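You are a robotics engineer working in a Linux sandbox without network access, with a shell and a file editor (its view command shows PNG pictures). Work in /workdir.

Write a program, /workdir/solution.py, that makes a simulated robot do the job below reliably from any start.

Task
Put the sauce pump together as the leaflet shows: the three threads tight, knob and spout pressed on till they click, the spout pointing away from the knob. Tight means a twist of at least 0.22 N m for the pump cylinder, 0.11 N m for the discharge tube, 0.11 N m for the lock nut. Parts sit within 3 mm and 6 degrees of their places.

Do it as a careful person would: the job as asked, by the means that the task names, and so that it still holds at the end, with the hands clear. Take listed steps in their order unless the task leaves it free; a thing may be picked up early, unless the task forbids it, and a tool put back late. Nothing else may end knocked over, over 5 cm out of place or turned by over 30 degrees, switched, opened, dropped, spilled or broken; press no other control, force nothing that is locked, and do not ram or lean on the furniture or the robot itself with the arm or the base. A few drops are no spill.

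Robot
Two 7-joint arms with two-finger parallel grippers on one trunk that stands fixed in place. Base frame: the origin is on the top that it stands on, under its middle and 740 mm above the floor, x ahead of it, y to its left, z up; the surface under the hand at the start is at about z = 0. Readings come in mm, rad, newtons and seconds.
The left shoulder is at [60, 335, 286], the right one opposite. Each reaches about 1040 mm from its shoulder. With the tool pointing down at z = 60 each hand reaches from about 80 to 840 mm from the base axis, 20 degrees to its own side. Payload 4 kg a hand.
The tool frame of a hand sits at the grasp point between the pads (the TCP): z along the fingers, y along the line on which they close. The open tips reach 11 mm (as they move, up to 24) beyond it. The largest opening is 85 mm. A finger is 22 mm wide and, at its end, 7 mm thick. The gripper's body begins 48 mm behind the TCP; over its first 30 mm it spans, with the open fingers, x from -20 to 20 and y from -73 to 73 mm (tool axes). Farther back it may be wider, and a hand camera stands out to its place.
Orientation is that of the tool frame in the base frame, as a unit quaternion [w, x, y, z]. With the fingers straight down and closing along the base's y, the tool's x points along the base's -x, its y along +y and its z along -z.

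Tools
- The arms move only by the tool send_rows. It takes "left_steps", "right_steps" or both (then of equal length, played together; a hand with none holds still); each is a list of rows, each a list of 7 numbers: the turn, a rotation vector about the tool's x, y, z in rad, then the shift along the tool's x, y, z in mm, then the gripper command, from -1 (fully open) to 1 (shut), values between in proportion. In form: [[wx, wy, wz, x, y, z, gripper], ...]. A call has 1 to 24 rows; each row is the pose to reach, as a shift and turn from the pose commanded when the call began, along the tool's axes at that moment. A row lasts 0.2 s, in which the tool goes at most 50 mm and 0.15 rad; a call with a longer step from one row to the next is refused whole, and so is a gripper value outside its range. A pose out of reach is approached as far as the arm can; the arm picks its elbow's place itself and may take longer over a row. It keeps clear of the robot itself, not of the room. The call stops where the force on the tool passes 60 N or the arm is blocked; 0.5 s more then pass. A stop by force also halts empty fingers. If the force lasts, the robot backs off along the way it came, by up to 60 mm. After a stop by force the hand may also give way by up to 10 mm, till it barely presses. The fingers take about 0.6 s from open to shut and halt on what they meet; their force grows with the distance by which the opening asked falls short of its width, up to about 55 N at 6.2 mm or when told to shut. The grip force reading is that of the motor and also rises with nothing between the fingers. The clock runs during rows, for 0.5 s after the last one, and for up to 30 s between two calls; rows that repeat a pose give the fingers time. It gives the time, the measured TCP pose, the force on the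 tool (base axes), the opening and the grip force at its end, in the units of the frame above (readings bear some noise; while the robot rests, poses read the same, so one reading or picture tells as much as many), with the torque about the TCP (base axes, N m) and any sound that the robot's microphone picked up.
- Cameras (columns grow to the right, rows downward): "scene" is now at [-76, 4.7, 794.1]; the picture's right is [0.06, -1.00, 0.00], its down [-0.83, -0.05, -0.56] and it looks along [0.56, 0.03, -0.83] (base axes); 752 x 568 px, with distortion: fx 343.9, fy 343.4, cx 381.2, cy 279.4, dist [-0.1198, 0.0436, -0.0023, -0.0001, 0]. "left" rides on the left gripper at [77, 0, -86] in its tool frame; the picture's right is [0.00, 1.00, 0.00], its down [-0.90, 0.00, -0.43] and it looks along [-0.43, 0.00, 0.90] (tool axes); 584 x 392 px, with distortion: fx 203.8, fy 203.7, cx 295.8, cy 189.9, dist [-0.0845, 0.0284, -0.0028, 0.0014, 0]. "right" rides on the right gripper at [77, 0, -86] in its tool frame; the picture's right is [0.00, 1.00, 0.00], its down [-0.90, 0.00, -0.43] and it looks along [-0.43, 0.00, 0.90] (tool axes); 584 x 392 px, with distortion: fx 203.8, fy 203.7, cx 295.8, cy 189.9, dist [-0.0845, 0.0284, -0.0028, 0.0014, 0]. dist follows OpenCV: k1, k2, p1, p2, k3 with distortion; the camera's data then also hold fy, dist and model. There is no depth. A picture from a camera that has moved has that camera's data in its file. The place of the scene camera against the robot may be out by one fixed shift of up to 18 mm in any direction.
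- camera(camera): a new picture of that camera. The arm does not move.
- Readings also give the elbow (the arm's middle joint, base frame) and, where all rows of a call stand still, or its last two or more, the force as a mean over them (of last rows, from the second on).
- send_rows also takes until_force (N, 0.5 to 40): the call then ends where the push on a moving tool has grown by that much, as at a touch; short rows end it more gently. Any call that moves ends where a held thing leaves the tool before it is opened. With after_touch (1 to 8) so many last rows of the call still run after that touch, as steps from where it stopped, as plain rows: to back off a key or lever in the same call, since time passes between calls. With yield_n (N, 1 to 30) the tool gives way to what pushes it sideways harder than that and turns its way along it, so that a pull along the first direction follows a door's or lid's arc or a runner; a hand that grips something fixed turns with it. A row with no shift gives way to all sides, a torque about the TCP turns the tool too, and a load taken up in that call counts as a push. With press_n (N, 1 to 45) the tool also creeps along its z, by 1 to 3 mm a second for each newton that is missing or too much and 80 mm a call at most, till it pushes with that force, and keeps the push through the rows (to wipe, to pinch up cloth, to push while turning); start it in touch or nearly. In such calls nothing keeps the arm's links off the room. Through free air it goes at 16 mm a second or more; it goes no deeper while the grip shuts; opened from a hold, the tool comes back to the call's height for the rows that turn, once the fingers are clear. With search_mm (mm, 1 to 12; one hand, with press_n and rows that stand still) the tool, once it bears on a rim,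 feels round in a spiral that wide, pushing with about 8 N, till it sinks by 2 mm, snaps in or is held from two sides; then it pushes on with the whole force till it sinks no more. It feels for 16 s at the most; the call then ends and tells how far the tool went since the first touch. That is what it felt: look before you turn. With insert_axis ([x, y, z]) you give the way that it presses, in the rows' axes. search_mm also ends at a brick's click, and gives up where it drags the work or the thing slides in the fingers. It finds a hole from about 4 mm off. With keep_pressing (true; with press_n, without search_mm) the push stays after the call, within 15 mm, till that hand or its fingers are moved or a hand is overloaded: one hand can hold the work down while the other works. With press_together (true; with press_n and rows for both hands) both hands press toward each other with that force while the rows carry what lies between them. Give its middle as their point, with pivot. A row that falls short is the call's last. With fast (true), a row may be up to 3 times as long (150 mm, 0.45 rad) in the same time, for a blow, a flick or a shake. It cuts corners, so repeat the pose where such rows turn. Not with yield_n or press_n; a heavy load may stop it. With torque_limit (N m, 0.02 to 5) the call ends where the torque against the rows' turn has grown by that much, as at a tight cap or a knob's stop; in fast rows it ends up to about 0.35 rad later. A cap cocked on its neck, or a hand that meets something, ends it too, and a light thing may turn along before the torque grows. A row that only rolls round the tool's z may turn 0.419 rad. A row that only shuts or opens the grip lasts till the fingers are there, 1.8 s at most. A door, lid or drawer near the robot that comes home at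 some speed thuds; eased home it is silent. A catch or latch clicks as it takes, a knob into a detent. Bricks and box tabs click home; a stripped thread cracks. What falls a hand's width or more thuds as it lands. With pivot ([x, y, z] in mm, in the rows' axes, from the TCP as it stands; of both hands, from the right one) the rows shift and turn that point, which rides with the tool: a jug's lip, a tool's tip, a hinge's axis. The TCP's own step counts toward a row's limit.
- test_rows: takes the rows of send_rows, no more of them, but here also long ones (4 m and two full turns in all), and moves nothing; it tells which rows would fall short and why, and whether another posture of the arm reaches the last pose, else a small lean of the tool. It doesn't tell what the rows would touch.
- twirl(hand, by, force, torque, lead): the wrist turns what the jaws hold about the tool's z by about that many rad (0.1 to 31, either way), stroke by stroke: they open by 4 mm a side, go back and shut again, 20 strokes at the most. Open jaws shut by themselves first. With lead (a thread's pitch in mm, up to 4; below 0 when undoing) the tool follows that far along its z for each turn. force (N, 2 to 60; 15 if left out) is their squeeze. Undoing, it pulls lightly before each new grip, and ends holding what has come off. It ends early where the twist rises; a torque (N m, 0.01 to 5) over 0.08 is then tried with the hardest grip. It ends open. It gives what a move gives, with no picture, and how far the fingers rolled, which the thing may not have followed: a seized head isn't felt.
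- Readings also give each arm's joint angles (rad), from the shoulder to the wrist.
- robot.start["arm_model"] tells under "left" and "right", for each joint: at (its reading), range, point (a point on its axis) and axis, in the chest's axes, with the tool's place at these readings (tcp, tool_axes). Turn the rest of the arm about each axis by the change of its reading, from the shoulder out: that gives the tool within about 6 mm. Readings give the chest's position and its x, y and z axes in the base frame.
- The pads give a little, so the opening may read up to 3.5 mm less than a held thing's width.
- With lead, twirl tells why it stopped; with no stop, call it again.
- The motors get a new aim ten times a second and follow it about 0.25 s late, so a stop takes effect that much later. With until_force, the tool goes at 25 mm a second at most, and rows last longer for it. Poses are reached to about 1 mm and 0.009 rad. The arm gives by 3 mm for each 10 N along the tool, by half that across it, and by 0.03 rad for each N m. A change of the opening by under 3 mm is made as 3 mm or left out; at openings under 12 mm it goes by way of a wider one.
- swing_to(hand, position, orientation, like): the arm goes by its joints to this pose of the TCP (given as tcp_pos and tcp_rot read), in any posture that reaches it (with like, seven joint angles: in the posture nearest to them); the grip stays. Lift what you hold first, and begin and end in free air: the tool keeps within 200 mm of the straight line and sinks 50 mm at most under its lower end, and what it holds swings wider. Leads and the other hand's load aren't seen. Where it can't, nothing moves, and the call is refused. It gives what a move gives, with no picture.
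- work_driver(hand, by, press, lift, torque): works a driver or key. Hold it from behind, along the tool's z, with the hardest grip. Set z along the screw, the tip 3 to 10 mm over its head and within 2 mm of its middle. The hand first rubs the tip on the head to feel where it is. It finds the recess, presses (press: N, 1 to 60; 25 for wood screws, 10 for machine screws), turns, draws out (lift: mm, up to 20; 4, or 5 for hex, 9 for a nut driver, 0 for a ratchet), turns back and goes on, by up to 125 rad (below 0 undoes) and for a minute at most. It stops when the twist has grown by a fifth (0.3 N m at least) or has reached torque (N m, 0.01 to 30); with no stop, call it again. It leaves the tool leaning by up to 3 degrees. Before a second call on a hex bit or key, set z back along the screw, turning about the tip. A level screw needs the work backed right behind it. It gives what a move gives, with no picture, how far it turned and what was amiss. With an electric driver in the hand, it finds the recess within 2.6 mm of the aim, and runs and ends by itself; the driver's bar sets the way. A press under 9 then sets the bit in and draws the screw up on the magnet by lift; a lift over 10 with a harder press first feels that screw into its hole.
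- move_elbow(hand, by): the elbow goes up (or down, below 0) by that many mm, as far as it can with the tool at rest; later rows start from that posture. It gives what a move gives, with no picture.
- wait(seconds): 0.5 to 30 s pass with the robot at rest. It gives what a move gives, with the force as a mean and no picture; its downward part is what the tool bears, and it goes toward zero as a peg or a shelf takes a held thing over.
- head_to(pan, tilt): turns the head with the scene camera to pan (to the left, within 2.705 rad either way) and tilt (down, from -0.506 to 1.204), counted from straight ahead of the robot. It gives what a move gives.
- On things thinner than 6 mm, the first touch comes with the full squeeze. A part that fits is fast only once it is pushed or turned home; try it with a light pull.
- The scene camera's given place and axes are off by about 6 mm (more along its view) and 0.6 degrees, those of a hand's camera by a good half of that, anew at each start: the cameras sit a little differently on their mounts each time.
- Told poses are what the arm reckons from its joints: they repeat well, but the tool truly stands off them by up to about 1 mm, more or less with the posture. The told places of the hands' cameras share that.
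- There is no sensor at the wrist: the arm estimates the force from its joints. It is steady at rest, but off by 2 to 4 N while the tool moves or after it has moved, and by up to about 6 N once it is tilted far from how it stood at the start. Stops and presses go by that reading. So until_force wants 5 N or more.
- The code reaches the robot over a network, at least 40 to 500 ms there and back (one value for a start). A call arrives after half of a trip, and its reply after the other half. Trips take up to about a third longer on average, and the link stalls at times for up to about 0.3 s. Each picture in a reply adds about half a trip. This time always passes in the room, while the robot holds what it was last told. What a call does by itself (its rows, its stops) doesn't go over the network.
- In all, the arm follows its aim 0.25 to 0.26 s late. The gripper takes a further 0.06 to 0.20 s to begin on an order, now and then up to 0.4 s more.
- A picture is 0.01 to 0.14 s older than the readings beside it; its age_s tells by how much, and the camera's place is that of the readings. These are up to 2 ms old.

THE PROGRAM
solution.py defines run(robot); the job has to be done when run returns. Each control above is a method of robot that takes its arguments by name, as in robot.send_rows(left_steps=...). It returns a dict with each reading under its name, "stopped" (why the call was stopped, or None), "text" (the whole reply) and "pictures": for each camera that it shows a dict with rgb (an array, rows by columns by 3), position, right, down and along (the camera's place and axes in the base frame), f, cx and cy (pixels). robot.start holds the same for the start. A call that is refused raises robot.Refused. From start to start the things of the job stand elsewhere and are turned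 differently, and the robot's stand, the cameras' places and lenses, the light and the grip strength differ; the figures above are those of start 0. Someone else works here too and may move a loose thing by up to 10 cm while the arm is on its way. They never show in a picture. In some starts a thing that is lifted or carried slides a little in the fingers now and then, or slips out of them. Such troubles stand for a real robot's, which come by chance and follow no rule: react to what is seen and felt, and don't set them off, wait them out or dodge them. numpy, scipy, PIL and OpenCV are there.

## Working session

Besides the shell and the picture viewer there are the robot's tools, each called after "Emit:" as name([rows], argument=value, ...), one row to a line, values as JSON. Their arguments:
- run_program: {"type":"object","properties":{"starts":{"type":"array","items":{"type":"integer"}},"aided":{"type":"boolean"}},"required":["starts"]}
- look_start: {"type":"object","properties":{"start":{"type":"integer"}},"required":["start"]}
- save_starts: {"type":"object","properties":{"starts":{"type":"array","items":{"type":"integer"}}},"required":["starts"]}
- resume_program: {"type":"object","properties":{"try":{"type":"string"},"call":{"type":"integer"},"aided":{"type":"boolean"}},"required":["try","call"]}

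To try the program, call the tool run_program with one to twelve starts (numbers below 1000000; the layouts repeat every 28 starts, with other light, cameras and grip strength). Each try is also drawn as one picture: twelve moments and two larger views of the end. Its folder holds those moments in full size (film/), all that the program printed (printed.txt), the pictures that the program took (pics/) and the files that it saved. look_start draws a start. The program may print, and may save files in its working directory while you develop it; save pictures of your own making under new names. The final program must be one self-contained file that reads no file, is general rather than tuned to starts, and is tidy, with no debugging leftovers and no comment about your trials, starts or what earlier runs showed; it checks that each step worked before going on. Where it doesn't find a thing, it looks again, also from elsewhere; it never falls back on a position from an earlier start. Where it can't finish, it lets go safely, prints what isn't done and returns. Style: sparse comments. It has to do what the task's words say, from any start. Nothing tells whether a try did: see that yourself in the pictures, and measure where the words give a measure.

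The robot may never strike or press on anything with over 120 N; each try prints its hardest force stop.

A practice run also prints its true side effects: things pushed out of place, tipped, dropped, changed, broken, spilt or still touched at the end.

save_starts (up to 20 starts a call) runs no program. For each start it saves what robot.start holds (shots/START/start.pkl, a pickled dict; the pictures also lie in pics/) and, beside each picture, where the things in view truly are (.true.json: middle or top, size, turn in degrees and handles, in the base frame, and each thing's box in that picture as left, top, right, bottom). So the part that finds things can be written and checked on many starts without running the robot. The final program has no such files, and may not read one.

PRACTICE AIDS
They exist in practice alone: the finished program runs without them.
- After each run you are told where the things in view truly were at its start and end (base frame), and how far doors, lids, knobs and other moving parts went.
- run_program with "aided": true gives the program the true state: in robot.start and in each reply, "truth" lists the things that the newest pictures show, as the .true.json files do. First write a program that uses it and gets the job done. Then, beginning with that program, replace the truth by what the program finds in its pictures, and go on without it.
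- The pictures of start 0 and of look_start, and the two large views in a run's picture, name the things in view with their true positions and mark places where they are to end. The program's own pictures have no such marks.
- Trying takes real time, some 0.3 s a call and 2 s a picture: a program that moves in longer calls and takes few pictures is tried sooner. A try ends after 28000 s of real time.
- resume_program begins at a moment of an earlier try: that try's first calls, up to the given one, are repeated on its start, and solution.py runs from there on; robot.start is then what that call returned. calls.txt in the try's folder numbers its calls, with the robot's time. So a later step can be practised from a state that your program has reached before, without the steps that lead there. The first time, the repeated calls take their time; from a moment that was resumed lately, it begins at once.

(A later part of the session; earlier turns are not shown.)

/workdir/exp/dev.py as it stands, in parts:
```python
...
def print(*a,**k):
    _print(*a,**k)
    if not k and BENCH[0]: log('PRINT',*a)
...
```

```bash
cd /workdir && cat exp/x5.py exp/x3.py; cat lg.sh th.py; ls runs | tail -20; cat src/c_collide.py | sed -n 1,111p
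```

```text
def run(robot):
    s,fresh=begin(robot,Assembler)
    try:
        p=s.parts['seal']; seat=s.body.T@pose((-24,0,31.5))
        (arm,way,p.T,end),final=s.next_move(p,seat); s.make_way(arm); arm.grip(70)
        tool=p.T@way[0]; V=s.study(arm,tool@pose((0,0,-50)),p.centre,[tool]); s.examine(p,V)
        c0=p.centre.copy(); F=lambda: s.state[arm.name+'_gripper_force']
        def seal():
            T=[t for t in s.robot.camera(camera=arm.name)['truth'] if t['name']=='cylinder seal']
            if not T: T=[t for t in s.robot.camera(camera='scene')['truth'] if t['name']=='cylinder seal']
            return T[0]
        def rel(t): return f"{apply(inverse(arm.T),t['centre']).round(1)} t{t['tilt']} w{arm.width} f{F()}"
        def place(c,yaw,b,w=43.5,dy=0):
            tools=np.array([pose(c,rot(UP*np.radians(yaw+30*k)))@grasp(np.zeros(3),w,b)@pose((0,dy,0)) for k in range(12)])
            return tools[np.argmin([gap(tool,T)[1] for T in tools])]
        def trial(c,t,dyaw,b,ask,lift,adapt=True):
            T1=place(c,t['yaw']+15+dyaw,b); arm.grip(52); arm.aim=arm.T; arm.move(T1,shift=8); arm.settle(T1,.5,2); x=''
            for k in range(8):
                arm.grip(ask); x+=f' {ask:.1f}:{arm.width}/{F()}'
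                if F()<1.0 or not adapt: break
                ask+=0.25+0.06*min(F(),8); arm.grip(52)
            arm.move(shifted(arm.aim,lift*UP),shift=9); t=seal(); x+=' | '+rel(t); up=t['centre'][2]>c[2]+2
            if up: arm.command('wait',seconds=8.); t=seal(); x+=' | '+rel(t); up=t['centre'][2]>c[2]+2
            log('T',dyaw,b,'OK  ' if up else 'lost',x)
            return t,up
        t=seal()
        for dyaw in (15,8,4,0,0):
            t,up=trial(c0,t,dyaw,9,43.3,10)
            if dyaw==0 and up: break
            if up: arm.move(shifted(arm.aim,(c0-t['centre']+3*UP)*UP),shift=3)
            arm.grip(52); t=seal()
            if t['centre'][2]>24: log('not home',t); return
        spot=s.free_spots(p)[0][0]; spot=min([x for x,_ in s.free_spots(p)],key=lambda x:norm(x-c0))
        arm.move(shifted(arm.aim,30*UP),shifted(arm.aim,30*UP+(spot-c0)*(1,1,0)),shift=20); t=seal(); log('carried',rel(t))
        arm.move(shifted(arm.aim,UP*(15-arm.T[2,3]+21.7)),shift=8); arm.grip(56); arm.move(shifted(arm.aim,12*UP))
        def where():
            t=seal(); p.T=pose(np.array(t['centre'])-2.5*UP); v=arm.picture(); p.T=fit(p.shape,pose(np.r_[p.T[:2,3],12]),[v],freedom((1,1,0)))[0]; return t,p.centre,v
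        for dyaw,ask,adapt in ((0,43.3,1),(0,43.0,1),(0,42.7,1),(8,43.3,1),(15,43.3,1),(0,42,0),(0,40,0),(0,36,0)):
            t,c,v=where()
            if t['tilt']>4 or t['centre'][2]>16: log('not flat',t); return
            t,up=trial(c,t,dyaw,1.3,ask,8,adapt); thumb(arm.picture(),[],t['centre'],f'{dyaw} {ask}',55)
            if up: arm.move(shifted(arm.aim,-6*UP),shift=3)
            arm.grip(56); arm.move(shifted(arm.aim,8*UP))
        for ask in (6,0):
            t,c,v=where(); thumb(v,[],c,'loose',55)
            T1=place(c,t['yaw']+15,1.3,10,17); arm.grip(20); arm.move(shifted(T1,10*UP)); arm.move(T1,shift=4); arm.settle(T1,.5,2); arm.grip(ask); x=rel(seal())
            arm.move(shifted(arm.aim,15*UP),shift=8); t=seal(); x+=' | '+rel(t); thumb(arm.picture(),[],t['centre'],'wall',55); arm.command('wait',seconds=8.); log('wall',ask,x,'|',rel(seal()))
            arm.move(shifted(arm.aim,-13*UP),shift=8); arm.grip(20); arm.move(shifted(arm.aim,15*UP)); arm.grip(56)
    except Exception: log(traceback.format_exc()); print(traceback.format_exc()[-400:])
def run(robot):
    s,fresh=begin(robot,Assembler)
    try: s.get_bearings(); save(s,'bearings'); print([p.name for p in s.parts.values() if p.T is None])
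    except Exception: log(traceback.format_exc()); print(traceback.format_exc()[-200:])
#!/bin/bash
cat runs/*$1/log.txt | sed -E 's/\.0([],) ])/\1/g; s/ +/ /g; s/np.float64//g' | cut -c1-${2:-230}
import sys,glob,cv2
from dv import sheet
ims=[]
for a in sys.argv[1:]:
    d,*r=a.split(':'); F=sorted(glob.glob(glob.glob(f'runs/*{d}')[-1]+'/th/*.jpg'))
    if r:
        K=[]
        for x in r[0].split(','):
            lo,_,hi=x.partition('-'); K+=list(range(int(lo),int(hi or lo)+1))
        F=[F[k] for k in K if k<len(F)]
    ims+=[cv2.imread(f) for f in F]
sheet(ims,min(6,len(ims)),'v/a.png')
053_start108
054_start108
055_start108
056_start88
057_start84
057_start87
058_start120
058_start136
059_start123
059_start124
059_start125
059_start126
059_start127
059_start128
059_start129
059_start130
059_start131
059_start132
059_start133
059_start134
PALM = -48.0
CAMERA_AT = np.array([77.0, 0.0, -86.0])
CAMERA_AXES = axes_from([-0.4314, 0, 0.9022], EY)


def finger_reach(opening):
    """How far the finger tips stand beyond the TCP."""
    return 24.3 - 0.92 * (57.15 - np.sqrt(57.15**2 - (opening / 2 - 4.9) ** 2))


def lattice(xs, ys, zs, radius):
    return np.array([(x, y, z, radius) for x in xs for y in ys for z in zs], float)


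def chain(a, b, radius, spacing=0.8):
    count = int(np.ceil(norm(np.subtract(b, a)) / (spacing * radius))) + 1
    return np.column_stack([np.linspace(a, b, count), np.full(count, radius)])


HAND_BODY = np.vstack([
    lattice((-10, 0, 10), (-24, -12, 0, 12, 24), (-58, -72, -88), 11),
    chain((0, 0, -120), (0, 0, -250), 41, 0.5), lattice((0,), (0,), (-275, -310), 56),
    lattice((-46,), (-9, 9), (-92, -110), 14), lattice((-28, 28), (-14, 14), (-108,), 13),
    lattice((78, 86), (-5, 5), (-97,), 17), chain((45, 0, -116), (68, 0, -104), 14),
    lattice((45, 68), (-34, -12, 12, 34), (-154,), 17)])


def hand_spheres(opening):
    """The hand as spheres (x, y, z, radius) in the tool frame."""
    tip, y = finger_reach(opening), opening / 2
    knuckle = (62 + 0.04 * opening, -70 - 0.15 * opening)
    finger = np.vstack([
        lattice((-11, 0, 11), (y, y + 7), (tip,), 0),
        lattice((-7.5, 0, 7.5), (y + 3.5,), tip - np.arange(3.5, 36, 6), 3.5),
        lattice((-7, 0, 7), (y + 8,), tip - np.arange(13, 36, 7), 4),
        *[chain((x, y + 8, tip - 44), (x, 13, -78), 8, 1.2) for x in (-12, 0, 12)],
        *[chain((x, y + 21, tip - 43), (x, knuckle[0] - 6, knuckle[1]), 9, 1.2) for x in (-8, 8)],
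        *[chain((x, knuckle[0] - 6, knuckle[1]), (x, 34, -88), 9, 1.2) for x in (-6, 6)]])
    return np.vstack([finger, finger * (1, -1, 1, 1), HAND_BODY])


def carried(spheres, poses):
    """Spheres of a rigid body at each of the poses: (poses, spheres, 4)."""
    centres = spheres[:, :3] @ poses[:, :3, :3].transpose(0, 2, 1) + poses[:, None, :3, 3]
    return np.concatenate([centres, np.broadcast_to(spheres[:, 3:], centres.shape[:2] + (1,))], 2)


class Solid:
    """A box (three half sizes) or an upright cylinder (radius and half height) round the origin of T."""

    def __init__(self, T, half, margin=0.0):
        self.T, self.half, self.margin = T, np.array(half, float), margin

    def distance(self, points):
        p = np.abs((points - self.T[:3, 3]) @ self.T[:3, :3])
        if len(self.half) == 2:
            p = np.stack([np.hypot(p[..., 0], p[..., 1]), p[..., 2]], -1)
        p = p - self.half
        return np.linalg.norm(np.maximum(p, 0), axis=-1) + np.minimum(p.max(axis=-1), 0) - self.margin

    def moved(self, T, margin=0.0):
        return Solid(T @ self.T, self.half, self.margin + margin)

    def hides(self, points, eye, grow):
        """Which of the points it hides from the eye."""
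        p, e = (points - self.T[:3, 3]) @ self.T[:3, :3], (eye - self.T[:3, 3]) @ self.T[:3, :3]
        d, half = e - p + 1e-9, self.half + grow
        flat = slice(0, 3) if len(half) == 3 else slice(2, 3)
        h = half if len(half) == 3 else half[1:]
        a, b = (-h - p[:, flat]) / d[:, flat], (h - p[:, flat]) / d[:, flat]
        enter, leave = np.minimum(a, b).max(axis=1), np.maximum(a, b).min(axis=1)
        if len(half) == 2:
            dd = (d[:, :2] ** 2).sum(1)
            nearest = -(p[:, :2] * d[:, :2]).sum(1) / dd
            inside = nearest**2 - ((p[:, :2] ** 2).sum(1) - half[0] ** 2) / dd
            span = np.where(inside > 0, np.sqrt(np.abs(inside)), -1.0)
            enter, leave = np.maximum(enter, nearest - span), np.minimum(leave, nearest + span)
        return (leave > np.maximum(enter, 0)) & (enter < 1)


def bar(a, b, half_x, half_y):
    a, b = np.array(a, float), np.array(b, float)
    return Solid(pose((a + b) / 2, axes_from(b - a)), (half_x, half_y, norm(b - a) / 2))


def hand_solids(opening):
    """The parts of the hand that stand in a camera's way, in the tool frame."""
    tip, y = finger_reach(opening), opening / 2
    solids = [bar((0, 0, PALM), (0, 0, -100), 15, 38), Solid(pose((0, 0, -200)), (39, 100))]
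    for s in (-1, 1):
        solids += [bar((0, s * (y + 3.5), tip), (0, s * (y + 3.5), tip - 38), 11, 3.5),
                   bar((0, s * (y + 9), tip - 9), (0, s * (y + 9), tip - 45), 9, 4),
                   bar((0, s * (y + 9), tip - 38), (0, s * 13, -84), 20, 8),
                   bar((0, s * (y + 4), tip - 43), (0, s * (y + 32), tip - 48), 15, 8),
                   bar((0, s * (y + 23), tip - 43), (0, s * (56 + 0.08 * opening), -85), 15, 10)]
    return solids


def clearance(spheres, solids, enough=40.0):
    """Least distance of each set of spheres from the solids, told up to `enough`."""
    least = np.full(len(spheres), enough)
    low = (spheres[..., :3] - spheres[..., 3:]).min(axis=1)
    high = (spheres[..., :3] + spheres[..., 3:]).max(axis=1)
    for solid in solids:
        extent = np.abs(solid.T[:3, :3]) @ solid.half[[0, -2, -1]] + solid.margin + enough
        a, b = solid.T[:3, 3] - extent, solid.T[:3, 3] + extent
        near = np.flatnonzero((low < b).all(axis=1) & (high > a).all(axis=1) & (least > -5))
        if len(near):
            s = spheres[near]
            least[near] = np.minimum(least[near], (solid.distance(s[..., :3]) - s[..., 3]).min(axis=1))
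    return least
```

```bash
cd /workdir; for r in 124 125 127 126; do echo == $r; ./lg.sh 059_start$r 200 | awk '/plan seal/{f=1} /checkpoint seal/{f=0} f' | head -40; done
```

```text
== 124
[319s c138] plan seal 0.5s right final w 45 pitch 0 tool tilt 0 -> 0 from [-130. -105.1 22.4] t 0.4
[327s c143] examine seal 0.2s True [-130.7 -105.6 22.5] t 0 like 1.20 th [26, 27]
[337s c150] held seal 0.52 d [-0.09 -0.04 1.73] [-0.2 0.3 0. ] end [ 0.11 -0.03 16.07] th 28
[337s c150] taken seal width 43.2/45 now 43.2 grip 0.9
[345s c154] pump 0.2s sup 0.51 moved 0.6 [-0.5 -0.9] -0.5 [29, 30]
[345s c154] held seal 0.29 d [-0.04 -0.04 4.65] [-0.1 -0.5 0. ] end [ 0.05 -0.06 20.72] th 31
[345s c154] mouth off (tool) [ 0.48 0.04 -0. ] [32]
[356s c161] probe seal sunk 0.5/3 end [-23.8 0.1 37.5] F [-1. 0. -2.] 
[364s c168] probe seal sunk -0.1/3 end [-24.4 -0.8 38.1] F [ 0. -1. -1.] 
[372s c175] probe seal sunk 1.1/3 end [-23. 0.5 36.9] F [ 0. -0. -1.] 
[380s c182] probe seal sunk -0.7/3 end [-23.8 -1. 38.7] F [ 2. 1. -1.] 
[388s c189] probe seal sunk 2.0/3 end [-23.8 1.1 36. ] F [-0. 1. 2.] 
[398s c195] pump 0.2s sup 0.52 moved 0.2 [-0.7 -1. ] -0.2 [33, 34]
[398s c195] inspect seal like 0.37 d [-0. 0.2 -0.8] rot [-0.1 0.2 -0. ] [35, 36] False
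[407s c202] search 1.2s 3 views; missing ['seal']
[477s c231] search 4.3s 10 views; missing []
[477s c231] PRINT seal: the seal is not on the pump
[515s c242] search 1.2s 3 views; missing []
[515s c242] plan seal 0.8s left to [192. -30. 16.] t0 w 45 pitch 15 tool tilt 28 -> 15 from [-21.4 30.1 27.3] t 39.7
[551s c252] examine seal 0.3s True [-19.6 30.6 27.6] t 37.7 like 1.05 th [37, 38]
[564s c261] held seal 0.13 d [ 0.02 -0.56 -0.01] [ 0. -0.1 -0. ] end [-0.67 -0.58 23.55] th 39
[567s c263] plan seal 0.9s left to [-120. -42. 16.] t0 w 45 pitch 15 tool tilt 26 -> 15 from [-19.6 30.6 27.6] t 37.7
[574s c268] examine seal 0.3s True [-19.6 29.8 27.4] t 37.3 like 1.06 th [40, 41]
[584s c275] held seal 0.18 d [-0.07 -0.89 0.01] [ 0. -0.2 -0. ] end [-1.12 -0.87 22.4 ] th 42
[588s c277] plan seal 1.0s left to [-120. -42. 16.] t0 w 45 pitch 15 tool tilt 25 -> 15 from [-19.6 29.8 27.4] t 37.3
[594s c282] examine seal 0.3s True [-20.2 30.7 27.9] t 36.9 like 1.03 th [43, 44]
[604s c289] held seal 0.14 d [-0.15 -0.52 0.02] [ 0. -0.3 -0. ] end [-0.39 -0.5 22.88] th 45
[608s c291] plan seal 0.9s left to [-120. -42. 16.] t0 w 45 pitch 15 tool tilt 25 -> 15 from [-20.2 30.7 27.9] t 36.9
[614s c296] examine seal 0.3s True [-20.1 30.9 27.9] t 37.3 like 1.08 th [46, 47]
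[625s c303] held seal 0.15 d [-0.3 -0.55 0.06] [ 0. -0.3 0. ] end [-1.44 -0.57 21.84] th 48
[628s c305] plan seal 1.0s left to [-120. -42. 16.] t0 w 45 pitch 15 tool tilt 25 -> 15 from [-20.1 30.9 27.9] t 37.3
[635s c310] GONE [array([-104., 31., 33.]), array([-168., 64., 20.])] ['cylinder', 'guide bush']
[635s c310] search 2.9s 2 views; missing ['guide bush']
[635s c310] examine seal 3.3s False [-19.5 30.8 27.5] t 36 like 1.06 th [49, 50]
[635s c310] plan seal 0.8s left to [-132. -18. 16.] t0 w 45 pitch 15 tool tilt 24 -> 15 from [-19.5 30.8 27.5] t 36.0
[645s c315] examine seal 0.3s True [-19.5 31.2 27.6] t 36.7 like 1.04 th [51, 52]
[655s c322] held seal 0.13 d [-0.23 -1.02 0.04] [ 0. -0.2 -0. ] end [-0.81 -1.01 22.86] th 53
[658s c324] plan seal 0.9s left to [-132. -18. 16.] t0 w 45 pitch 15 tool tilt 25 -> 15 from [-19.5 31.2 27.6] t 36.7
[665s c329] examine seal 0.3s True [-18.2 31.9 26.8] t 35.3 like 1.07 th [54, 55]
[674s c335] held seal 0.14 d [-0.05 0.19 -0.01] [-0. -0.3 -0. ] end [-0.42 0.19 23.11] th 56
== 125
[236s c107] plan seal 0.6s left final w 45 pitch 0 tool tilt 1 -> 0 from [-130.1 -105.4 22.5] t 0.8
[244s c112] examine seal 0.2s True [-129.6 -104.9 22.5] t 0 like 1.14 th [20, 21]
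[253s c119] held seal 0.45 d [-0.33 0.22 0.02] [-0.2 1.4 0. ] end [-0.76 0.23 15.75] th 22
[253s c119] taken seal width 43.2/45 now 43.7 grip 1.1
[262s c123] pump 0.2s sup 0.49 moved 0.4 [ 0.5 -0.2] 0.2 [23, 24]
[262s c123] held seal 0.12 d [ 0.18 -1.14 -0. ] [ 0. -0.6 0. ] end [-0.6 -0.91 15.75] th 25
[262s c123] ! insert the seal does not sit in the fingers as it should
[262s c123] PRINT seal: the seal does not sit in the fingers as it should
[262s c123] PRINT seal: there is no room to put the seal down
[262s c123] PRINT seal: there is no room to put the seal down
[262s c123] PRINT seal: there is no room to put the seal down
[262s c123] PRINT seal: there is no room to put the seal down
[262s c123] PRINT seal: there is no room to put the seal down
[262s c123] PRINT seal: there is no room to put the seal down
[262s c123] PRINT seal: there is no room to put the seal down
[262s c123] ! carry_out the seal could not be mounted
[262s c123] Traceback (most recent call last):
 File "solution.py", line 2502, in run
 if P[name].seat is None: s.carry_out(name,*step)
 ~~~~~~~~~~~^^^^^^^^^^^^
 File "solution.py", line 2347, in g
 try: r=f(s,*a,**k)
 ~^^^^^^^^^^
 File "solution.py", line 2277, in carry_out
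 raise Trouble(f"the {name} could not be mounted")
<run_path>.Trouble: the seal could not be mounted

[262s c123] PRINT n g
 try: r=f(s,*a,**k)
 ~^^^^^^^^^^
 File "solution.py", line 2277, in carry_out
 raise Trouble(f"the {name} could not be mounted")
<run_path>.Trouble: the seal could not be mounted

== 127
[293s c113] plan seal 0.7s right final w 45 pitch 0 tool tilt 0 -> 0 from [-129.9 -105.1 22.6] t 0.4
[303s c118] examine seal 0.3s True [-129.9 -104.5 22.5] t 0 like 1.02 th [20, 21]
[314s c125] held seal 0.50 d [-0.08 -0.17 6.13] [ 0.1 0.4 -0. ] end [ 0.15 -0.17 20.71] th 22
[314s c125] taken seal width 43.2/45 now 43.2 grip 0.7
[322s c129] pump 1.0s sup 0.45 moved 0.8 [-0.6 -0.7] 0.3 [23, 24]
[322s c129] held seal 0.10 d [ 0.11 -0.17 0. ] [0. 0.1 0. ] end [ 0.26 -0.34 20.71] th 25
[322s c129] ! insert the seal does not sit in the fingers as it should
[322s c129] PRINT seal: the seal does not sit in the fingers as it should
[327s c131] held seal 0.06 d [-0.06 -0.04 -0.01] [ 0. -0.4 -0. ] end [ 0.18 -0.38 20.7 ] th 26
[349s c143] search 1.0s 3 views; missing ['seal']
[418s c171] search 4.0s 10 views; missing []
[418s c171] ! next_move no hand can take the seal
[418s c171] PRINT seal: no hand can take the seal
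[455s c182] search 1.2s 3 views; missing []
[455s c182] plan seal 0.3s right final w 45 pitch 0 tool tilt 1 -> 0 from [-101.7 -62.5 14.5] t 0.7
[465s c187] examine seal 0.2s True [-101.8 -62.5 14.5] t 0 like 1.02 th [27, 28]
[476s c194] held seal 0.08 d [-0.32 -0.07 -0.02] [-0. 0. -0.] end [ 6.1 -0.02 22.56] th 29
[479s c196] plan seal 0.4s right final w 45 pitch 0 tool tilt 0 -> 0 from [-101.8 -62.5 14.5] t 0.0
[486s c201] examine seal 0.3s True [-102.6 -62.5 14.5] t 0 like 0.95 th [30, 31]
[496s c208] held seal 0.11 d [ 0.17 -0.42 0. ] [ 0. -0.4 0. ] end [-0.04 -0.44 23.19] th 32
[500s c210] plan seal 0.4s right final w 45 pitch 0 tool tilt 0 -> 0 from [-102.6 -62.5 14.5] t 0.0
[510s c215] examine seal 0.2s True [-102.8 -61.8 14.5] t 0 like 0.98 th [33, 34]
[521s c223] held seal 0.15 d [-0.2 -1.3 8.8] [ 0.1 -1.5 0. ] end [-0.42 -1.29 32.39] th 35
[525s c225] plan seal 0.4s right final w 45 pitch 0 tool tilt 0 -> 0 from [-102.8 -61.8 14.5] t 0.0
[534s c230] examine seal 0.3s True [-102.9 -61.6 14.5] t 0 like 0.95 th [36, 37]
[545s c237] held seal 0.11 d [-0.03 -0.53 -0.01] [ 0.1 -0.6 0. ] end [-0.21 -0.56 22.37] th 38
[549s c239] plan seal 0.4s right final w 45 pitch 0 tool tilt 0 -> 0 from [-102.9 -61.6 14.5] t 0.0
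[558s c244] examine seal 0.3s True [-103.5 -60.1 14.5] t 0 like 0.96 th [39, 40]
[566s c249] held seal 0.51 d [-0.24 -0.32 -0.01] [ 0. -0.3 -0. ] end [ 0.04 -0.33 23.18] th 41
[566s c249] taken seal width 44.5/45 now 44.5 grip 0.4
[575s c253] pump 0.9s sup 0.46 moved 0.7 [-0.6 0. ] 0.5 [42, 43]
[575s c253] held seal 0.49 d [-0.23 0.18 0.03] [-0. 0.5 -0. ] end [-0.17 -0.16 23.21] th 44
[575s c253] mouth off (tool) [-0.02 -0.29 -0. ] [45]
[586s c260] probe seal sunk 4.6/3 end [-23.2 -0.5 33.4] F [-0. -1. 0.] 
[597s c266] pump 0.9s sup 0.46 moved 0.8 [-0.2 -0.7] 0.1 [46, 47]
[597s c266] inspect seal like 1.08 d [-0.5 0.5 -1.7] rot [ 0.3 -0.2 0. ] [48, 49] True
[597s c266] 
== 126
[268s c110] plan seal 0.5s right final w 45 pitch 0 tool tilt 0 -> 0 from [-130. -105.1 22.5] t 0.2
[280s c115] examine seal 0.2s True [-131.7 -104.9 22.5] t 0 like 1.17 th [20, 21]
[290s c122] held seal 0.60 d [-0.06 -0.08 2.16] [ 0. -0.2 0. ] end [ 0. -0.08 17.18] th 22
[290s c122] taken seal width 43.2/45 now 43.2 grip 0.1
[301s c126] pump 0.2s sup 0.53 moved 0.9 [-1.3 1. ] 0.4 [23, 24]
[301s c126] held seal 0.58 d [0.11 0.03 0.05] [0.1 0.7 0. ] end [ 0.15 -0.05 17.24] th 25
[301s c126] mouth off (tool) [0.08 0.07 0. ] [26]
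[310s c133] probe seal sunk 4.5/3 end [-24.2 -0.3 33.5] F [-0. -2. 2.] 
[321s c139] pump 0.2s sup 0.51 moved 0.7 [-1.5 0.3] -0.1 [27, 28]
[321s c139] inspect seal like 1.15 d [-0.5 0.1 0.2] rot [ 0. -0. 0.] [29, 30] True
[321s c139] 
```

```bash
cd /workdir && cat runs/05[289]*/log.txt | grep -E "\] taken " | sed -E 's/.*taken (.*) width ([0-9.]+)\/([0-9.]+) now ([0-9.]+) grip (.*)/\1,\3,\2,\5/' | python3 -c "
import sys,collections
D=collections.defaultdict(list)
for l in sys.stdin:
    n,w,a,f=l.strip().split(','); D[n,round(float(w))].append((float(f),float(a)))
for k,v in sorted(D.items()): v.sort(); print(k,len(v),v[:3],v[-1])
"; grep -h "wall" runs/05[45]*/log.txt | cut -c1-220; sed -n 1,118p src/e_shapes.py
```

```text
('blue ball', 13) 37 [(15.6, 12.8), (15.7, 12.8), (16.1, 12.8)] (22.1, 12.9)
('bridge plate', 56) 26 [(21.3, 56.0), (22.0, 56.0), (22.9, 55.9)] (57.8, 56.0)
('cylinder', 41) 55 [(21.4, 40.0), (21.5, 39.5), (21.5, 39.7)] (58.4, 40.4)
('discharge tube', 11) 2 [(29.0, 12.5), (38.3, 12.5)] (38.3, 12.5)
('discharge tube', 15) 2 [(31.3, 15.6), (32.7, 15.7)] (32.7, 15.7)
('discharge tube', 23) 44 [(24.6, 23.7), (26.3, 24.0), (27.3, 24.0)] (58.1, 23.6)
('first collar', 23) 22 [(16.8, 21.9), (17.4, 22.0), (17.6, 22.9)] (33.4, 22.8)
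('guide bush', 28) 28 [(0.0, 24.3), (16.6, 27.2), (16.7, 27.5)] (27.1, 27.6)
('knob', 38) 24 [(21.1, 37.2), (21.4, 37.1), (22.0, 37.7)] (56.0, 38.0)
('lock nut', 27) 33 [(23.7, 26.8), (28.1, 26.4), (28.5, 28.0)] (57.4, 28.0)
('plunger', 8) 31 [(31.6, 8.0), (31.8, 8.1), (32.1, 8.0)] (57.9, 8.0)
('seal', 45) 41 [(0.0, 43.1), (0.0, 43.2), (0.1, 42.8)] (1.7, 43.5)
('second collar', 23) 20 [(17.0, 21.9), (17.1, 22.4), (17.1, 22.8)] (27.4, 22.0)
('spout', 12) 8 [(22.1, 11.7), (24.8, 12.0), (27.1, 12.0)] (50.8, 11.9)
('spout', 22) 24 [(21.8, 22.1), (23.0, 22.1), (28.0, 22.0)] (57.2, 22.0)
('spring', 18) 42 [(15.6, 16.3), (15.9, 16.4), (16.3, 16.5)] (21.4, 16.5)
('washer', 24) 19 [(16.2, 24.0), (16.7, 24.0), (17.4, 24.0)] (27.3, 23.6)
('white ball', 16) 29 [(0.1, 12.8), (4.1, 14.4), (15.4, 16.4)] (20.9, 16.5)
[466s c296] wall 6 [ -0.4 -17.5  22.3] t0 w8.7 f16.5 | [ -0.3 -17.8  23.2] t0 w8.7 f15.7 | [ -0.4 -18.   22.1] t0 w8.7 f15.7
[488s c314] wall 0 [  0.2 -17.2  22.4] t0 w8.7 f60.6 | [  0.5 -17.8  23.2] t0 w8.7 f60.5 | [  0.1 -18.1  22.6] t0 w8.7 f60.6
class Shape:
    """A rigid thing in its own frame.

    creases: point, tangent, the normals of the two faces, 1 if convex, weight.
    limbs: points on an axis (centre, axis, radius, slope) whose outline depends on the view.
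    """

    def __init__(self, creases=(), limbs=(), solids=()):
        self.creases, self.limbs = np.reshape(creases, (-1, 14)), np.reshape(limbs, (-1, 8))
        self.solids = list(solids)

    def __add__(self, other):
        return Shape(np.vstack([self.creases, other.creases]), np.vstack([self.limbs, other.limbs]),
                     self.solids + other.solids)

    def moved(self, T):
        creases, limbs = self.creases.copy(), self.limbs.copy()
        creases[:, :3], limbs[:, :3] = apply(T, creases[:, :3]), apply(T, limbs[:, :3])
        creases[:, 3:12] = (creases[:, 3:12].reshape(-1, 3) @ T[:3, :3].T).reshape(-1, 9)
        limbs[:, 3:6] = limbs[:, 3:6] @ T[:3, :3].T
        return Shape(creases, limbs, [s.moved(T) for s in self.solids])

    def around(self, point, radius):
        """The edges near a point."""
        return Shape(*(rows[np.linalg.norm(rows[:, :3] - point, axis=1) < radius] for rows in (self.creases, self.limbs)),
                     self.solids)

    def edges(self, eye):
        """Points, tangents and weights of the edges seen from the eye."""
        c = self.creases
        sight = unit(eye - c[:, :3])
        facing = np.stack([(sight * c[:, 6:9]).sum(1), (sight * c[:, 9:12]).sum(1)])
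        seen = np.where(c[:, 12] > 0, facing.max(0) > 0.12, facing.min(0) > 0.2)
        weight = c[:, 13] * np.where(facing.min(0) > 0.1, 0.5, 1.0)
        centre, axis, radius, slope = self.limbs[:, :3], self.limbs[:, 3:6], self.limbs[:, 6], self.limbs[:, 7]
        ahead = ((eye - centre) * axis).sum(1)
        across = eye - centre - ahead[:, None] * axis
        cosine = (radius + slope * ahead) / (np.linalg.norm(across, axis=1) + 1e-9)
        keep = np.abs(cosine) < 0.93
        points, tangents, weights = [c[seen, :3]], [c[seen, 3:6]], [weight[seen]]
        for side in (-1, 1):
            out = unit(across) * cosine[:, None] + side * np.cross(axis, unit(across)) * np.sqrt(
                np.clip(1 - cosine**2, 0, 1))[:, None]
            points.append((centre + out * radius[:, None])[keep])
            tangents.append(unit(axis + out * slope[:, None])[keep])
            weights.append(np.linalg.norm(np.cross(unit(eye - centre), axis), axis=1)[keep])
        points, tangents, weights = np.vstack(points), np.vstack(tangents), np.concatenate(weights)
        free = np.ones(len(points), bool)
        for solid in self.solids:
            free &= ~solid.hides(points, eye, -0.5)
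        return points[free], tangents[free], weights[free]


def lathe(*profile, spacing=2.5):
    """A turned part from its outline (radius, height): bottom bore, up the outside, top bore."""
    p = np.array(profile, float)
    ways = unit(np.diff(p, axis=0))
    creases, limbs, solids = [], [], []
    for k, (r, z) in enumerate(p):
        before, after = ways[max(k - 1, 0)], ways[min(k, len(ways) - 1)]
        plain = before @ after > 0.99
        convex = plain or before[0] * after[1] - before[1] * after[0] > 0
        for a in np.linspace(0, 2 * np.pi, max(16, int(2 * np.pi * r / spacing)), endpoint=False) if r else ():
            out = heading(a)
            creases.append([*(r * out + z * UP), *np.cross(UP, out), *(before[1] * out - before[0] * UP),
                            *(after[1] * out - after[0] * UP), convex, 2.0 if plain else 1.0 if convex else 0.6])
    for (r0, z0), (r1, z1) in zip(p, p[1:]):
        if z1 > z0:
            count = int(np.hypot(z1 - z0, r1 - r0) / spacing)
            for s in (np.arange(count) + 0.5) / max(count, 1):
                limbs.append([0, 0, z0 + s * (z1 - z0), *UP, r0 + s * (r1 - r0), (r1 - r0) / (z1 - z0)])
            cuts = np.linspace((r0, z0), (r1, z1), 2 + int(abs(r1 - r0) / 3))
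            solids += [Solid(pose((0, 0, (a[1] + b[1]) / 2)), (min(a[0], b[0]), (b[1] - a[1]) / 2))
                       for a, b in zip(cuts, cuts[1:])]
    return Shape(creases, limbs, solids)


def block(centre, half, spacing=4.0):
    """A box with its upper and upright edges."""
    half, basis, creases = np.array(half, float), np.eye(3), []
    for k in range(3):
        i, j = (k + 1) % 3, (k + 2) % 3
        for si, sj in ((1, 1), (1, -1), (-1, 1), (-1, -1)):
            n1, n2 = si * basis[i], sj * basis[j]
            count = int(2 * half[k] / spacing)
            for s in (np.arange(count) + 0.5) / max(count, 1) * 2 - 1:
                creases.append([*(centre + half * (n1 + n2 + s * basis[k])), *basis[k], *n1, *n2, 1,
                                0.4 if min(n1[2], n2[2]) < 0 else 1.0])
    return Shape(creases, (), [Solid(pose(centre), half)])


def hole(centre, radius, facing=1):
    ring = lathe((radius + 1, 0), (radius, 0)) if facing > 0 else lathe((radius, 0), (radius + 1, 0))
    return Shape(ring.creases[np.abs(np.hypot(*ring.creases[:, :2].T) - radius) < 0.1]).moved(pose(centre))


def lines(*ends, spacing=2.5):
    """Straight edges that show from the side of +x."""
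    return Shape([[*point, *unit(np.subtract(b, a)), *EX, *EX, 1, 2.0] for a, b in ends
                  for point in np.linspace(a, b, 3 + int(norm(np.subtract(b, a)) / spacing))])


def ball(radius):
    k = np.arange(18)
    z = (k + 0.5) / 18
    axes = np.column_stack([np.sqrt(1 - z**2) * np.cos(2.4 * k), np.sqrt(1 - z**2) * np.sin(2.4 * k), z])
    return Shape((), [[0, 0, radius, *a, radius, 0] for a in axes], [Solid(pose(UP * radius), (0.7 * radius,) * 2)])


def pipe(corners, radius, spacing=2.5):
    corners, limbs, solids = np.array(corners, float), [], []
    for a, b in zip(corners, corners[1:]):
        count = max(1, int(norm(b - a) / spacing))
        limbs += [[*(a + (b - a) * (k + 0.5) / count), *unit(b - a), radius, 0] for k in range(count)]
        solids.append(Solid(pose((a + b) / 2, axes_from(b - a)), (radius, norm(b - a) / 2)))
    end = hole((0, 0, 0), radius).moved(pose(corners[-1], axes_from(corners[-1] - corners[-2])))
    end.creases[:, 9:12], end.creases[:, 13] = unit(end.creases[:, :3] - corners[-1]), 1.0
    return Shape((), limbs, solids) + end
```

```bash
cd /workdir && cp -r src src_bak_059 2>/dev/null; ./lg.sh 059_start130 170 | awk '/plan guide bush/{f=1} f' | head -60; ./lg.sh 059_start133 170 | awk '/plan cylinder/{f=1} f' | head -40
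```

```text
[1606s c915] plan guide bush 3.9s right to [-135.8 54. 20.7] t30.5 w 28 pitch 90 tool tilt 36 -> 60 from [-303.4 102.3 14.8] t 126.5
[1618s c920] examine guide bush 1.1s True [-300.5 98.6 14.8] t 125.5 like 0.44 th [133, 134]
[1628s c926] taken guide bush width 28.0/28 now 28 grip 20.1
[1632s c928] held guide bush 0.42 d [-2.25 0.05 1.64] [-0. 4.3 -0. ] end [-11.67 0.04 21.72] th 135
[1637s c932] plan guide bush 2.0s right final w 28 pitch 25 tool tilt 25 -> 25 from [-132. 54. 19.5] t 0.0
[1649s c938] examine guide bush 0.8s False [-137.1 52.9 19.5] t 0 like 1.22 th [136, 137]
[1649s c938] plan guide bush 2.1s right final w 28 pitch 25 tool tilt 25 -> 25 from [-137.1 52.9 19.5] t 0.0
[1658s c943] examine guide bush 0.8s True [-137.4 52.9 19.5] t 0 like 1.20 th [138, 139]
[1668s c949] taken guide bush width 24.3/28 now 24 grip 0.0
[1677s c953] pump 0.6s sup 0.57 moved 0.4 [-3.8 -2.3] -5.2 [140, 141]
[1677s c953] held guide bush 0.11 d [-0.27 0.42 -0.13] [-0. -0.1 0. ] end [-4.3 0.39 32.98] th 142
[1677s c953] ! insert the guide bush does not sit in the fingers as it should
[1677s c953] PRINT guide bush: the guide bush does not sit in the fingers as it should
[1681s c955] held guide bush 0.19 d [-0.08 0.13 -0.04] [0. 0. 0.] end [-4.37 0.53 32.95] th 143
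[1694s c966] search 1.4s 3 views; missing []
[1694s c966] plan guide bush 2.0s right final w 28 pitch 25 tool tilt 24 -> 25 from [-137.2 52.8 19.6] t 0.9
[1704s c971] examine guide bush 0.7s True [-136.6 52.9 19.5] t 0 like 1.25 th [144, 145]
[1712s c977] > send_rows {} stopped in row 4 (right hand): the held thing left the tool; 
[1713s c977] ! take the guide bush slipped from the fingers
[1713s c977] PRINT guide bush: the guide bush slipped from the fingers
[1723s c986] search 1.4s 3 views; missing []
[1723s c986] plan guide bush 1.9s right final w 28 pitch 25 tool tilt 25 -> 25 from [-132.8 59. 19.6] t 1.4
[1743s c993] examine guide bush 1.1s False [-132.8 58.7 19. ] t 176.7 like 0.76 th [146, 147]
[1743s c993] ! next_move no hand can take the guide bush
[1743s c993] PRINT guide bush: no hand can take the guide bush
[1784s c1001] search 1.4s 3 views; missing []
[1784s c1001] plan guide bush 2.0s right final w 28 pitch 25 tool tilt 25 -> 25 from [-133. 59. 19.5] t 0.6
[1804s c1008] examine guide bush 1.2s False [-133.6 58.8 20. ] t 176.7 like 0.77 th [148, 149]
[1804s c1008] ! next_move no hand can take the guide bush
[1804s c1008] PRINT guide bush: no hand can take the guide bush
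[1846s c1016] search 1.1s 3 views; missing []
[1846s c1016] plan guide bush 1.8s right final w 28 pitch 25 tool tilt 25 -> 25 from [-133. 59. 19.5] t 0.2
[1866s c1023] examine guide bush 1.1s False [-132.7 58.7 18.9] t 176.8 like 0.68 th [150, 151]
[1866s c1023] ! next_move no hand can take the guide bush
[1866s c1023] PRINT guide bush: no hand can take the guide bush
[1903s c1031] search 1.0s 3 views; missing []
[1903s c1031] plan guide bush 1.6s right final w 28 pitch 25 tool tilt 25 -> 25 from [-132.8 59.1 19.5] t 0.5
[1923s c1038] examine guide bush 1.0s False [-133.3 58.9 20. ] t 176.7 like 0.66 th [152, 153]
[1923s c1038] ! next_move no hand can take the guide bush
[1923s c1038] PRINT guide bush: no hand can take the guide bush
[1962s c1046] search 1.2s 3 views; missing []
[1962s c1046] plan guide bush 1.8s right final w 28 pitch 25 tool tilt 25 -> 25 from [-132.9 59.1 19.5] t 0.6
[1982s c1053] examine guide bush 1.0s False [-132.5 58.5 18.9] t 176.1 like 0.66 th [154, 155]
[1982s c1053] ! next_move no hand can take the guide bush
[1982s c1053] PRINT guide bush: no hand can take the guide bush
[2021s c1061] search 1.6s 3 views; missing []
[2021s c1061] plan guide bush 2.2s right final w 28 pitch 25 tool tilt 25 -> 25 from [-132.8 59.2 19.5] t 0.7
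[2042s c1068] examine guide bush 1.4s False [-133.4 58.7 19.8] t 177.2 like 0.82 th [156, 157]
[2042s c1068] ! next_move no hand can take the guide bush
[2042s c1068] PRINT guide bush: no hand can take the guide bush
[2042s c1068] ! carry_out the guide bush could not be mounted
[2042s c1068] Traceback (most recent call last):
 File "solution.py", line 2502, in run
 if P[name].seat is None: s.carry_out(name,*step)
 ~~~~~~~~~~~^^^^^^^^^^^^
 File "solution.py", line 2347, in g
 try: r=f(s,*a,**k)
 ~^^^^^^^^^^
 File "solution.py", line 2277, in carry_out
 raise Trouble(f"the {name} could not be mounted")
[292s c140] plan cylinder 0.9s left to [-132. -18. 12.] t0 w 40.6 pitch 60 tool tilt 30 -> 60 from [70. 77.8 33.3] t 90.0
[319s c146] examine cylinder 0.1s False [65.2 80. 33.2] t 90.9 like 0.94 th [31]
[319s c146] plan cylinder 0.8s left to [-132. -18. 12.] t0 w 40.6 pitch 75 tool tilt 16 -> 75 from [65.2 80. 33.2] t 90.9
[332s c153] examine cylinder 0.2s True [64. 80.6 32.1] t 91 like 0.93 th [32, 33]
[340s c159] taken cylinder width 39.7/40.6 now 39.7 grip 37.8
[346s c161] held cylinder 0.52 d [ 0.02 -0.02 -0.51] [0. 0.8 0. ] end [-48.67 -0.07 24.31] th 34
[351s c165] plan cylinder 0.4s left final w 40.6 pitch 0 tool tilt 0 -> 0 from [-132. -18. 54.3] t 0.0
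[362s c171] examine cylinder 0.7s True [-132.9 -18.6 54.3] t 0 like 0.76 th [35, 36]
[370s c177] > send_rows {} stopped in row 4 (left hand): the held thing left the tool; 
[371s c177] ! take the cylinder slipped from the fingers
[371s c177] PRINT cylinder: the cylinder slipped from the fingers
[412s c191] search 4.9s 3 views; missing ['cylinder']
[493s c222] search 5.6s 10 views; missing []
[493s c222] plan cylinder 14.1s right to [-174.3 -18.1 36.7] t90 w 40.6 pitch 135 tool tilt 45 -> 45 from [-133.7 -18.5 56.8] t 179.8
[533s c230] examine cylinder 1.1s True [-135.1 -17.2 55.5] t 175.5 like 0.72 th [37, 38]
[543s c236] taken cylinder width 40.8/40.6 now 40.3 grip 37.7
[546s c238] held cylinder 0.44 d [0.14 0.11 0.12] [ 0.1 -0.4 0.1] end [ 48.54 0.28 -35.42] th 39
[552s c242] plan cylinder 1.2s right to [-132. -18. 12.] t0 w 40.6 pitch 45 tool tilt 45 -> 45 from [-132. -18. 32.7] t 90.0
[560s c247] examine cylinder 0.7s True [-128.1 -17.7 32.7] t 90.9 like 0.74 th [40, 41]
[568s c251] taken cylinder width 40.8/40.6 now 40.8 grip 37.9
[572s c253] held cylinder 0.48 d [ 0.85 0.28 -0.6 ] [-0.2 -1.5 0.2] end [47.48 0.72 60.18] th 42
[577s c257] plan cylinder 0.4s right final w 40.6 pitch 0 tool tilt 0 -> 0 from [-132. -18. 54.3] t 0.0
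[584s c262] examine cylinder 0.9s True [-132.2 -19.3 54.3] t 0 like 0.56 th [43, 44]
[593s c268] taken cylinder width 40.8/40.6 now 40.8 grip 37.6
[600s c272] pump 0.2s sup 0.54 moved 0.2 [1.1 0.5] -0.1 [45, 46]
[600s c272] held cylinder 0.46 d [-0.53 0.03 -0.23] [ 0.4 0.5 -0. ] end [ 0. -0.13 80.06] th 47
[600s c272] mouth off (tool) [ 0.35 -0.31 0. ] [48]
[608s c279] probe cylinder sunk 3.9/2 end [-24.5 -0.6 34.1] F [ 2. -1. 0.] 
[614s c280] stroke 9 z 105.8 F [-1. -5. 11.] M 0.27 w 39.7 g 37.3 
[618s c284] fast True
[638s c292] stroke 16 z 85.5 F [ 0. -1. 0.] M 0.19 w 39.7 g 37.8 STOP
[654s c300] stroke 13 z 92.8 F [-0. -2. 1.] M 0.15 w 39.7 g 36.7 STOP
[678s c336] tighten False need 0.30 M22 w40 g38 (0.1); M35 w39.7 g37 (0); M35 w39.7 g38 (-0.1); M34 w39.7 g38 (-0.1); M35 w39.7 g38 (0); M39 w39.7 g38 (-0); M40 w39.7 g38
[694s c345] stroke 24 z 93.1 F [ 1. -2. 1.] M 0.29 w 39.7 g 33.8 STOP
[706s c355] stroke 24 z 102.2 F [ 2. -3. 0.] M 0.06 w 40 g 36.9 STOP
[729s c391] tighten False need 0.30 M22 w40 g38 (-0.1); M20 w40 g38 (-0.1); M26 w39.7 g38 (-0.2); M28 w39.7 g38 (-0.3); M27 w39.7 g37 (-0.4); M30 w39.7 g38 (-0.4); M31 w3
[740s c400] stroke 24 z 99.2 F [-0. -2. -0.] M 0.20 w 39.7 g 34.3 STOP
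[749s c407] stroke 24 z 96.4 F [ 1. -1. 0.] M 0.12 w 39.7 g 33.4 STOP
[772s c444] tighten False need 0.30 M10 w40 g38 (-0.3); M33 w39.7 g38 (-0.3); M21 w39.7 g37 (-0.5); M35 w39.7 g38 (-0.4); M22 w39.7 g38 (-0.6); M26 w39.7 g38 (-0.5); M33 
[785s c452] stroke 23 z 95.2 F [-2. 0. 1.] M 0.15 w 39.7 g 34.7 STOP
```

```bash
cd /workdir && grep -hE "\] (T |carried)" runs/05[45]*/log.txt | cut -c1-200; for d in runs/05[2689]*; do echo -n "$d: "; grep -E "held seal|taken seal" $d/log.txt | head -3 | sed -E 's/.*held seal ([0-9.]+) d \[([^]]*)\].*end \[([^]]*)\].*/S\1 z\3 |/; s/.*taken seal width ([0-9.]+)\/45.0 now ([0-9.]+) grip (.*)/w\1 \2 g\3 |/' | tr -s ' ' | tr '\n' ' '; echo; done
```

```text
[279s c133] T 0 11 9 43.1 52 lost 24.0 w43.1 f1.9 z0 [ 0.   0.1 12.4] camx 0.0
[291s c141] T 0 11 9 43.4 52 OK   28.0 w43.1 f0.0 z0 [ 0.  -0.4 12.6] | [-0.3 -0.4 15.3] t0 w43.1 f0.0 | [-0.3  0.5 15.2] t0 w43.1 f0.1 camx 0.0
[305s c153] T 0 11 9 43.45 52 OK   28.0 w43.1 f0.2 z0 [-0.2  0.4 13. ] | [-0.8 -0.2 15.2] t2 w43.7 f0.6 | [-0.5 -0.  15.4] t2 w43.7 f0.2 camx 0.0
[320s c165] T 0 11 9 43.35 47 OK   28.0 w43.1 f0.1 z0 [-0.2  0.4 12.7] | [-0.5  0.4 16. ] t0 w43.7 f0.7 | [-0.5  0.2 15.8] t0 w43.7 f0.3 camx 0.0
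[334s c175] T 0 11 9 43.4 70 OK   27.0 w43.7 f0.1 z0 [ 0.   0.3 13.4] | [-0.7 -0.5 16.9] t1 w43.7 f0.3 | [-0.8 -0.3 16.9] t1 w43.7 f0.4 camx 0.0
[349s c187] T 0 11 9 43.1 47 OK   27.0 w43.7 f0.0 z0 [-0.6 -0.2 12.7] | [-1.1 -0.4 16.2] t1 w43.7 f0.5 | [-1.  -0.4 16.4] t1 w43.7 f0.2 camx 0.0
[365s c199] T 0 11 9 43.6 47 OK   27.0 w43.7 f0.0 z0 [ 0.2  0.3 13.3] | [ 0.7 -0.5 17. ] t14 w43.7 f1.3 | [ 0.7 -0.3 17. ] t14 w43.7 f1.2 camx 0.0
[289s c130] T 15 9 OK    43.3:44.8/8.2 44.0:44.8/2.7 44.4:44.8/1.4 44.8:44.8/0.3 | [-0.4  0.1 12.1] t0 w44.8 f0.1 | [-0.6  0.1 12.2] t0 w44.8 f0.1
[313s c148] T 8 9 OK    43.3:44.5/2.7 43.7:44.5/4.8 44.2:44.5/1.7 44.6:44.5/0.1 | [-0.1 -0.7 13.3] t0 w44.5 f0.4 | [-0.2  0.1 12.8] t0 w44.5 f0.8
[333s c162] T 4 9 OK    43.3:44.0/2.7 43.7:44.0/0.5 | [-0.2 -0.5 12.2] t0 w44.0 f0.0 | [-0.2  0.3 12.9] t0 w44.0 f0.2
[350s c174] T 0 9 OK    43.3:43.1/1.6 43.6:43.1/0.4 | [ 0.  -0.3 12.2] t0 w43.1 f0.3 | [-0.2  0.6 11.6] t0 w43.1 f0.3
[353s c176] carried [-0.5  0.1 12.1] t0 w43.1 f0.4
[372s c190] T 0 1.3 OK    43.3:43.7/0.6 | [ 0.3 -0.3 20.3] t0 w43.7 f0.8 | [ 0.4 -0.  20.3] t0 w43.7 f0.6
[390s c205] T 0 1.3 OK    43.0:43.7/0.2 | [ 0.  -0.2 20.9] t0 w43.7 f0.1 | [-0.1 -0.3 20.5] t0 w43.7 f0.2
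[400s c218] T 0 1.3 lost  42.7:42.3/0.0 | [-1.  -0.6 28.7] t0 w42.3 f0.0
[411s c232] T 8 1.3 lost  43.3:43.7/1.4 43.6:44.0/0.7 | [-1.   0.5 28. ] t0 w43.7 f0.1
[420s c243] T 15 1.3 lost  43.3:44.0/0.8 | [ 0.9  0.2 28.8] t0 w43.7 f0.0
[429s c255] T 0 1.3 lost  42.0:42.0/0.7 | [-0.2 -0.8 28.3] t0 w41.7 f0.0
[438s c267] T 0 1.3 lost  40.0:40.0/0.9 | [-0.  1. 29.] t0 w39.5 f0.1
[447s c279] T 0 1.3 lost  36.0:36.1/1.0 | [-1.1  0.1 27.9] t0 w35.6 f0.1
runs/052_start100: w43.2 43.2 g0.2 | S0.59 z 0.15 -0.1 18.44 | 
runs/052_start108: w43.7 42.8 g0.1 | S0.12 z-0.23 -0.02 19.45 | S0.03 z-0.06 0.16 19.46 | 
runs/052_start84: w43.2 43.2 g0.1 | S0.12 z-0.47 -0.05 18.8 | S0.03 z-0.46 -0. 18.8 | 
runs/052_start85: w43.2 43.2 g0.4 | S0.61 z 1.02 0.16 18.55 | 
runs/052_start86: w43.2 43.2 g0.9 | S0.63 z-0.01 0.06 18.92 | 
runs/052_start87: w43.2 43.7 g0.2 | S0.57 z 0.64 -0.05 18.68 | 
runs/052_start88: w43.6 43.6 g0.1 | S0.53 z 0.36 0.21 19.41 | 
runs/052_start89: w43.2 42.8 g0.1 | S0.12 z 0.11 1.12 19.24 | S0.04 z-0.04 0.71 19.23 | 
runs/052_start90: w43.1 43.1 g0.5 | S0.52 z 0.56 -0.1 18.53 | 
runs/052_start91: w43.2 43.2 g0.5 | S0.55 z 0.13 0.09 18.59 | 
runs/052_start93: w43.2 43.2 g0.3 | S0.49 z-0.16 0.05 18.65 | 
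runs/052_start94: w43.5 43.5 g1.7 | S0.48 z 0.44 -0.16 19.7 | 
runs/056_start88: 
runs/058_start120: S0.47 z 0.3 -0.08 15.3 | w43.2 43.2 g0.0 | S0.49 z 0.32 0.06 15.34 | 
runs/058_start136: S0.60 z-0.08 -0.18 15.35 | w43.3 43.3 g0.6 | S0.61 z-0.12 -0.08 15.39 | 
runs/059_start123: S0.10 z-0.5 0.1 14.65 | S0.52 z-0.2 0.18 15.28 | w43.2 43.2 g0.5 | 
runs/059_start124: S0.52 z 0.11 -0.03 16.07 | w43.2 43.2 g0.9 | S0.29 z 0.05 -0.06 20.72 | 
runs/059_start125: S0.45 z-0.76 0.23 15.75 | w43.2 43.7 g1.1 | S0.12 z-0.6 -0.91 15.75 | 
runs/059_start126: S0.60 z 0. -0.08 17.18 | w43.2 43.2 g0.1 | S0.58 z 0.15 -0.05 17.24 | 
runs/059_start127: S0.50 z 0.15 -0.17 20.71 | w43.2 43.2 g0.7 | S0.10 z 0.26 -0.34 20.71 | 
runs/059_start128: S0.58 z 0.09 -0.06 16.58 | w43.2 43.2 g0.4 | S0.60 z 0.08 -0.05 16.62 | 
runs/059_start129: S0.52 z 0.28 0.1 15.33 | w43.1 43.1 g0.4 | S0.52 z 0.41 0.1 15.37 | 
runs/059_start130: S0.49 z 0.19 0.07 15.19 | w43.2 43.2 g0.1 | S0.49 z 0.31 0.03 15.27 | 
runs/059_start131: S0.51 z 0.07 -0.21 18.66 | w43.2 43.2 g0.6 | S0.52 z 0.06 -0.15 18.69 | 
runs/059_start132: S0.08 z 0.06 0.25 23.51 | S0.42 z 0.11 0.13 17.69 | w43.7 43.7 g0.8 | 
runs/059_start133: S0.51 z-0.85 0. 15. | w43.2 43.2 g0.2 | S0.52 z-0.98 0.02 15.04 | 
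runs/059_start134: S0.63 z 0.16 0.1 19.53 | w43.2 43.2 g0.1 | S0.62 z 0.22 0.09 19.54 | 
```

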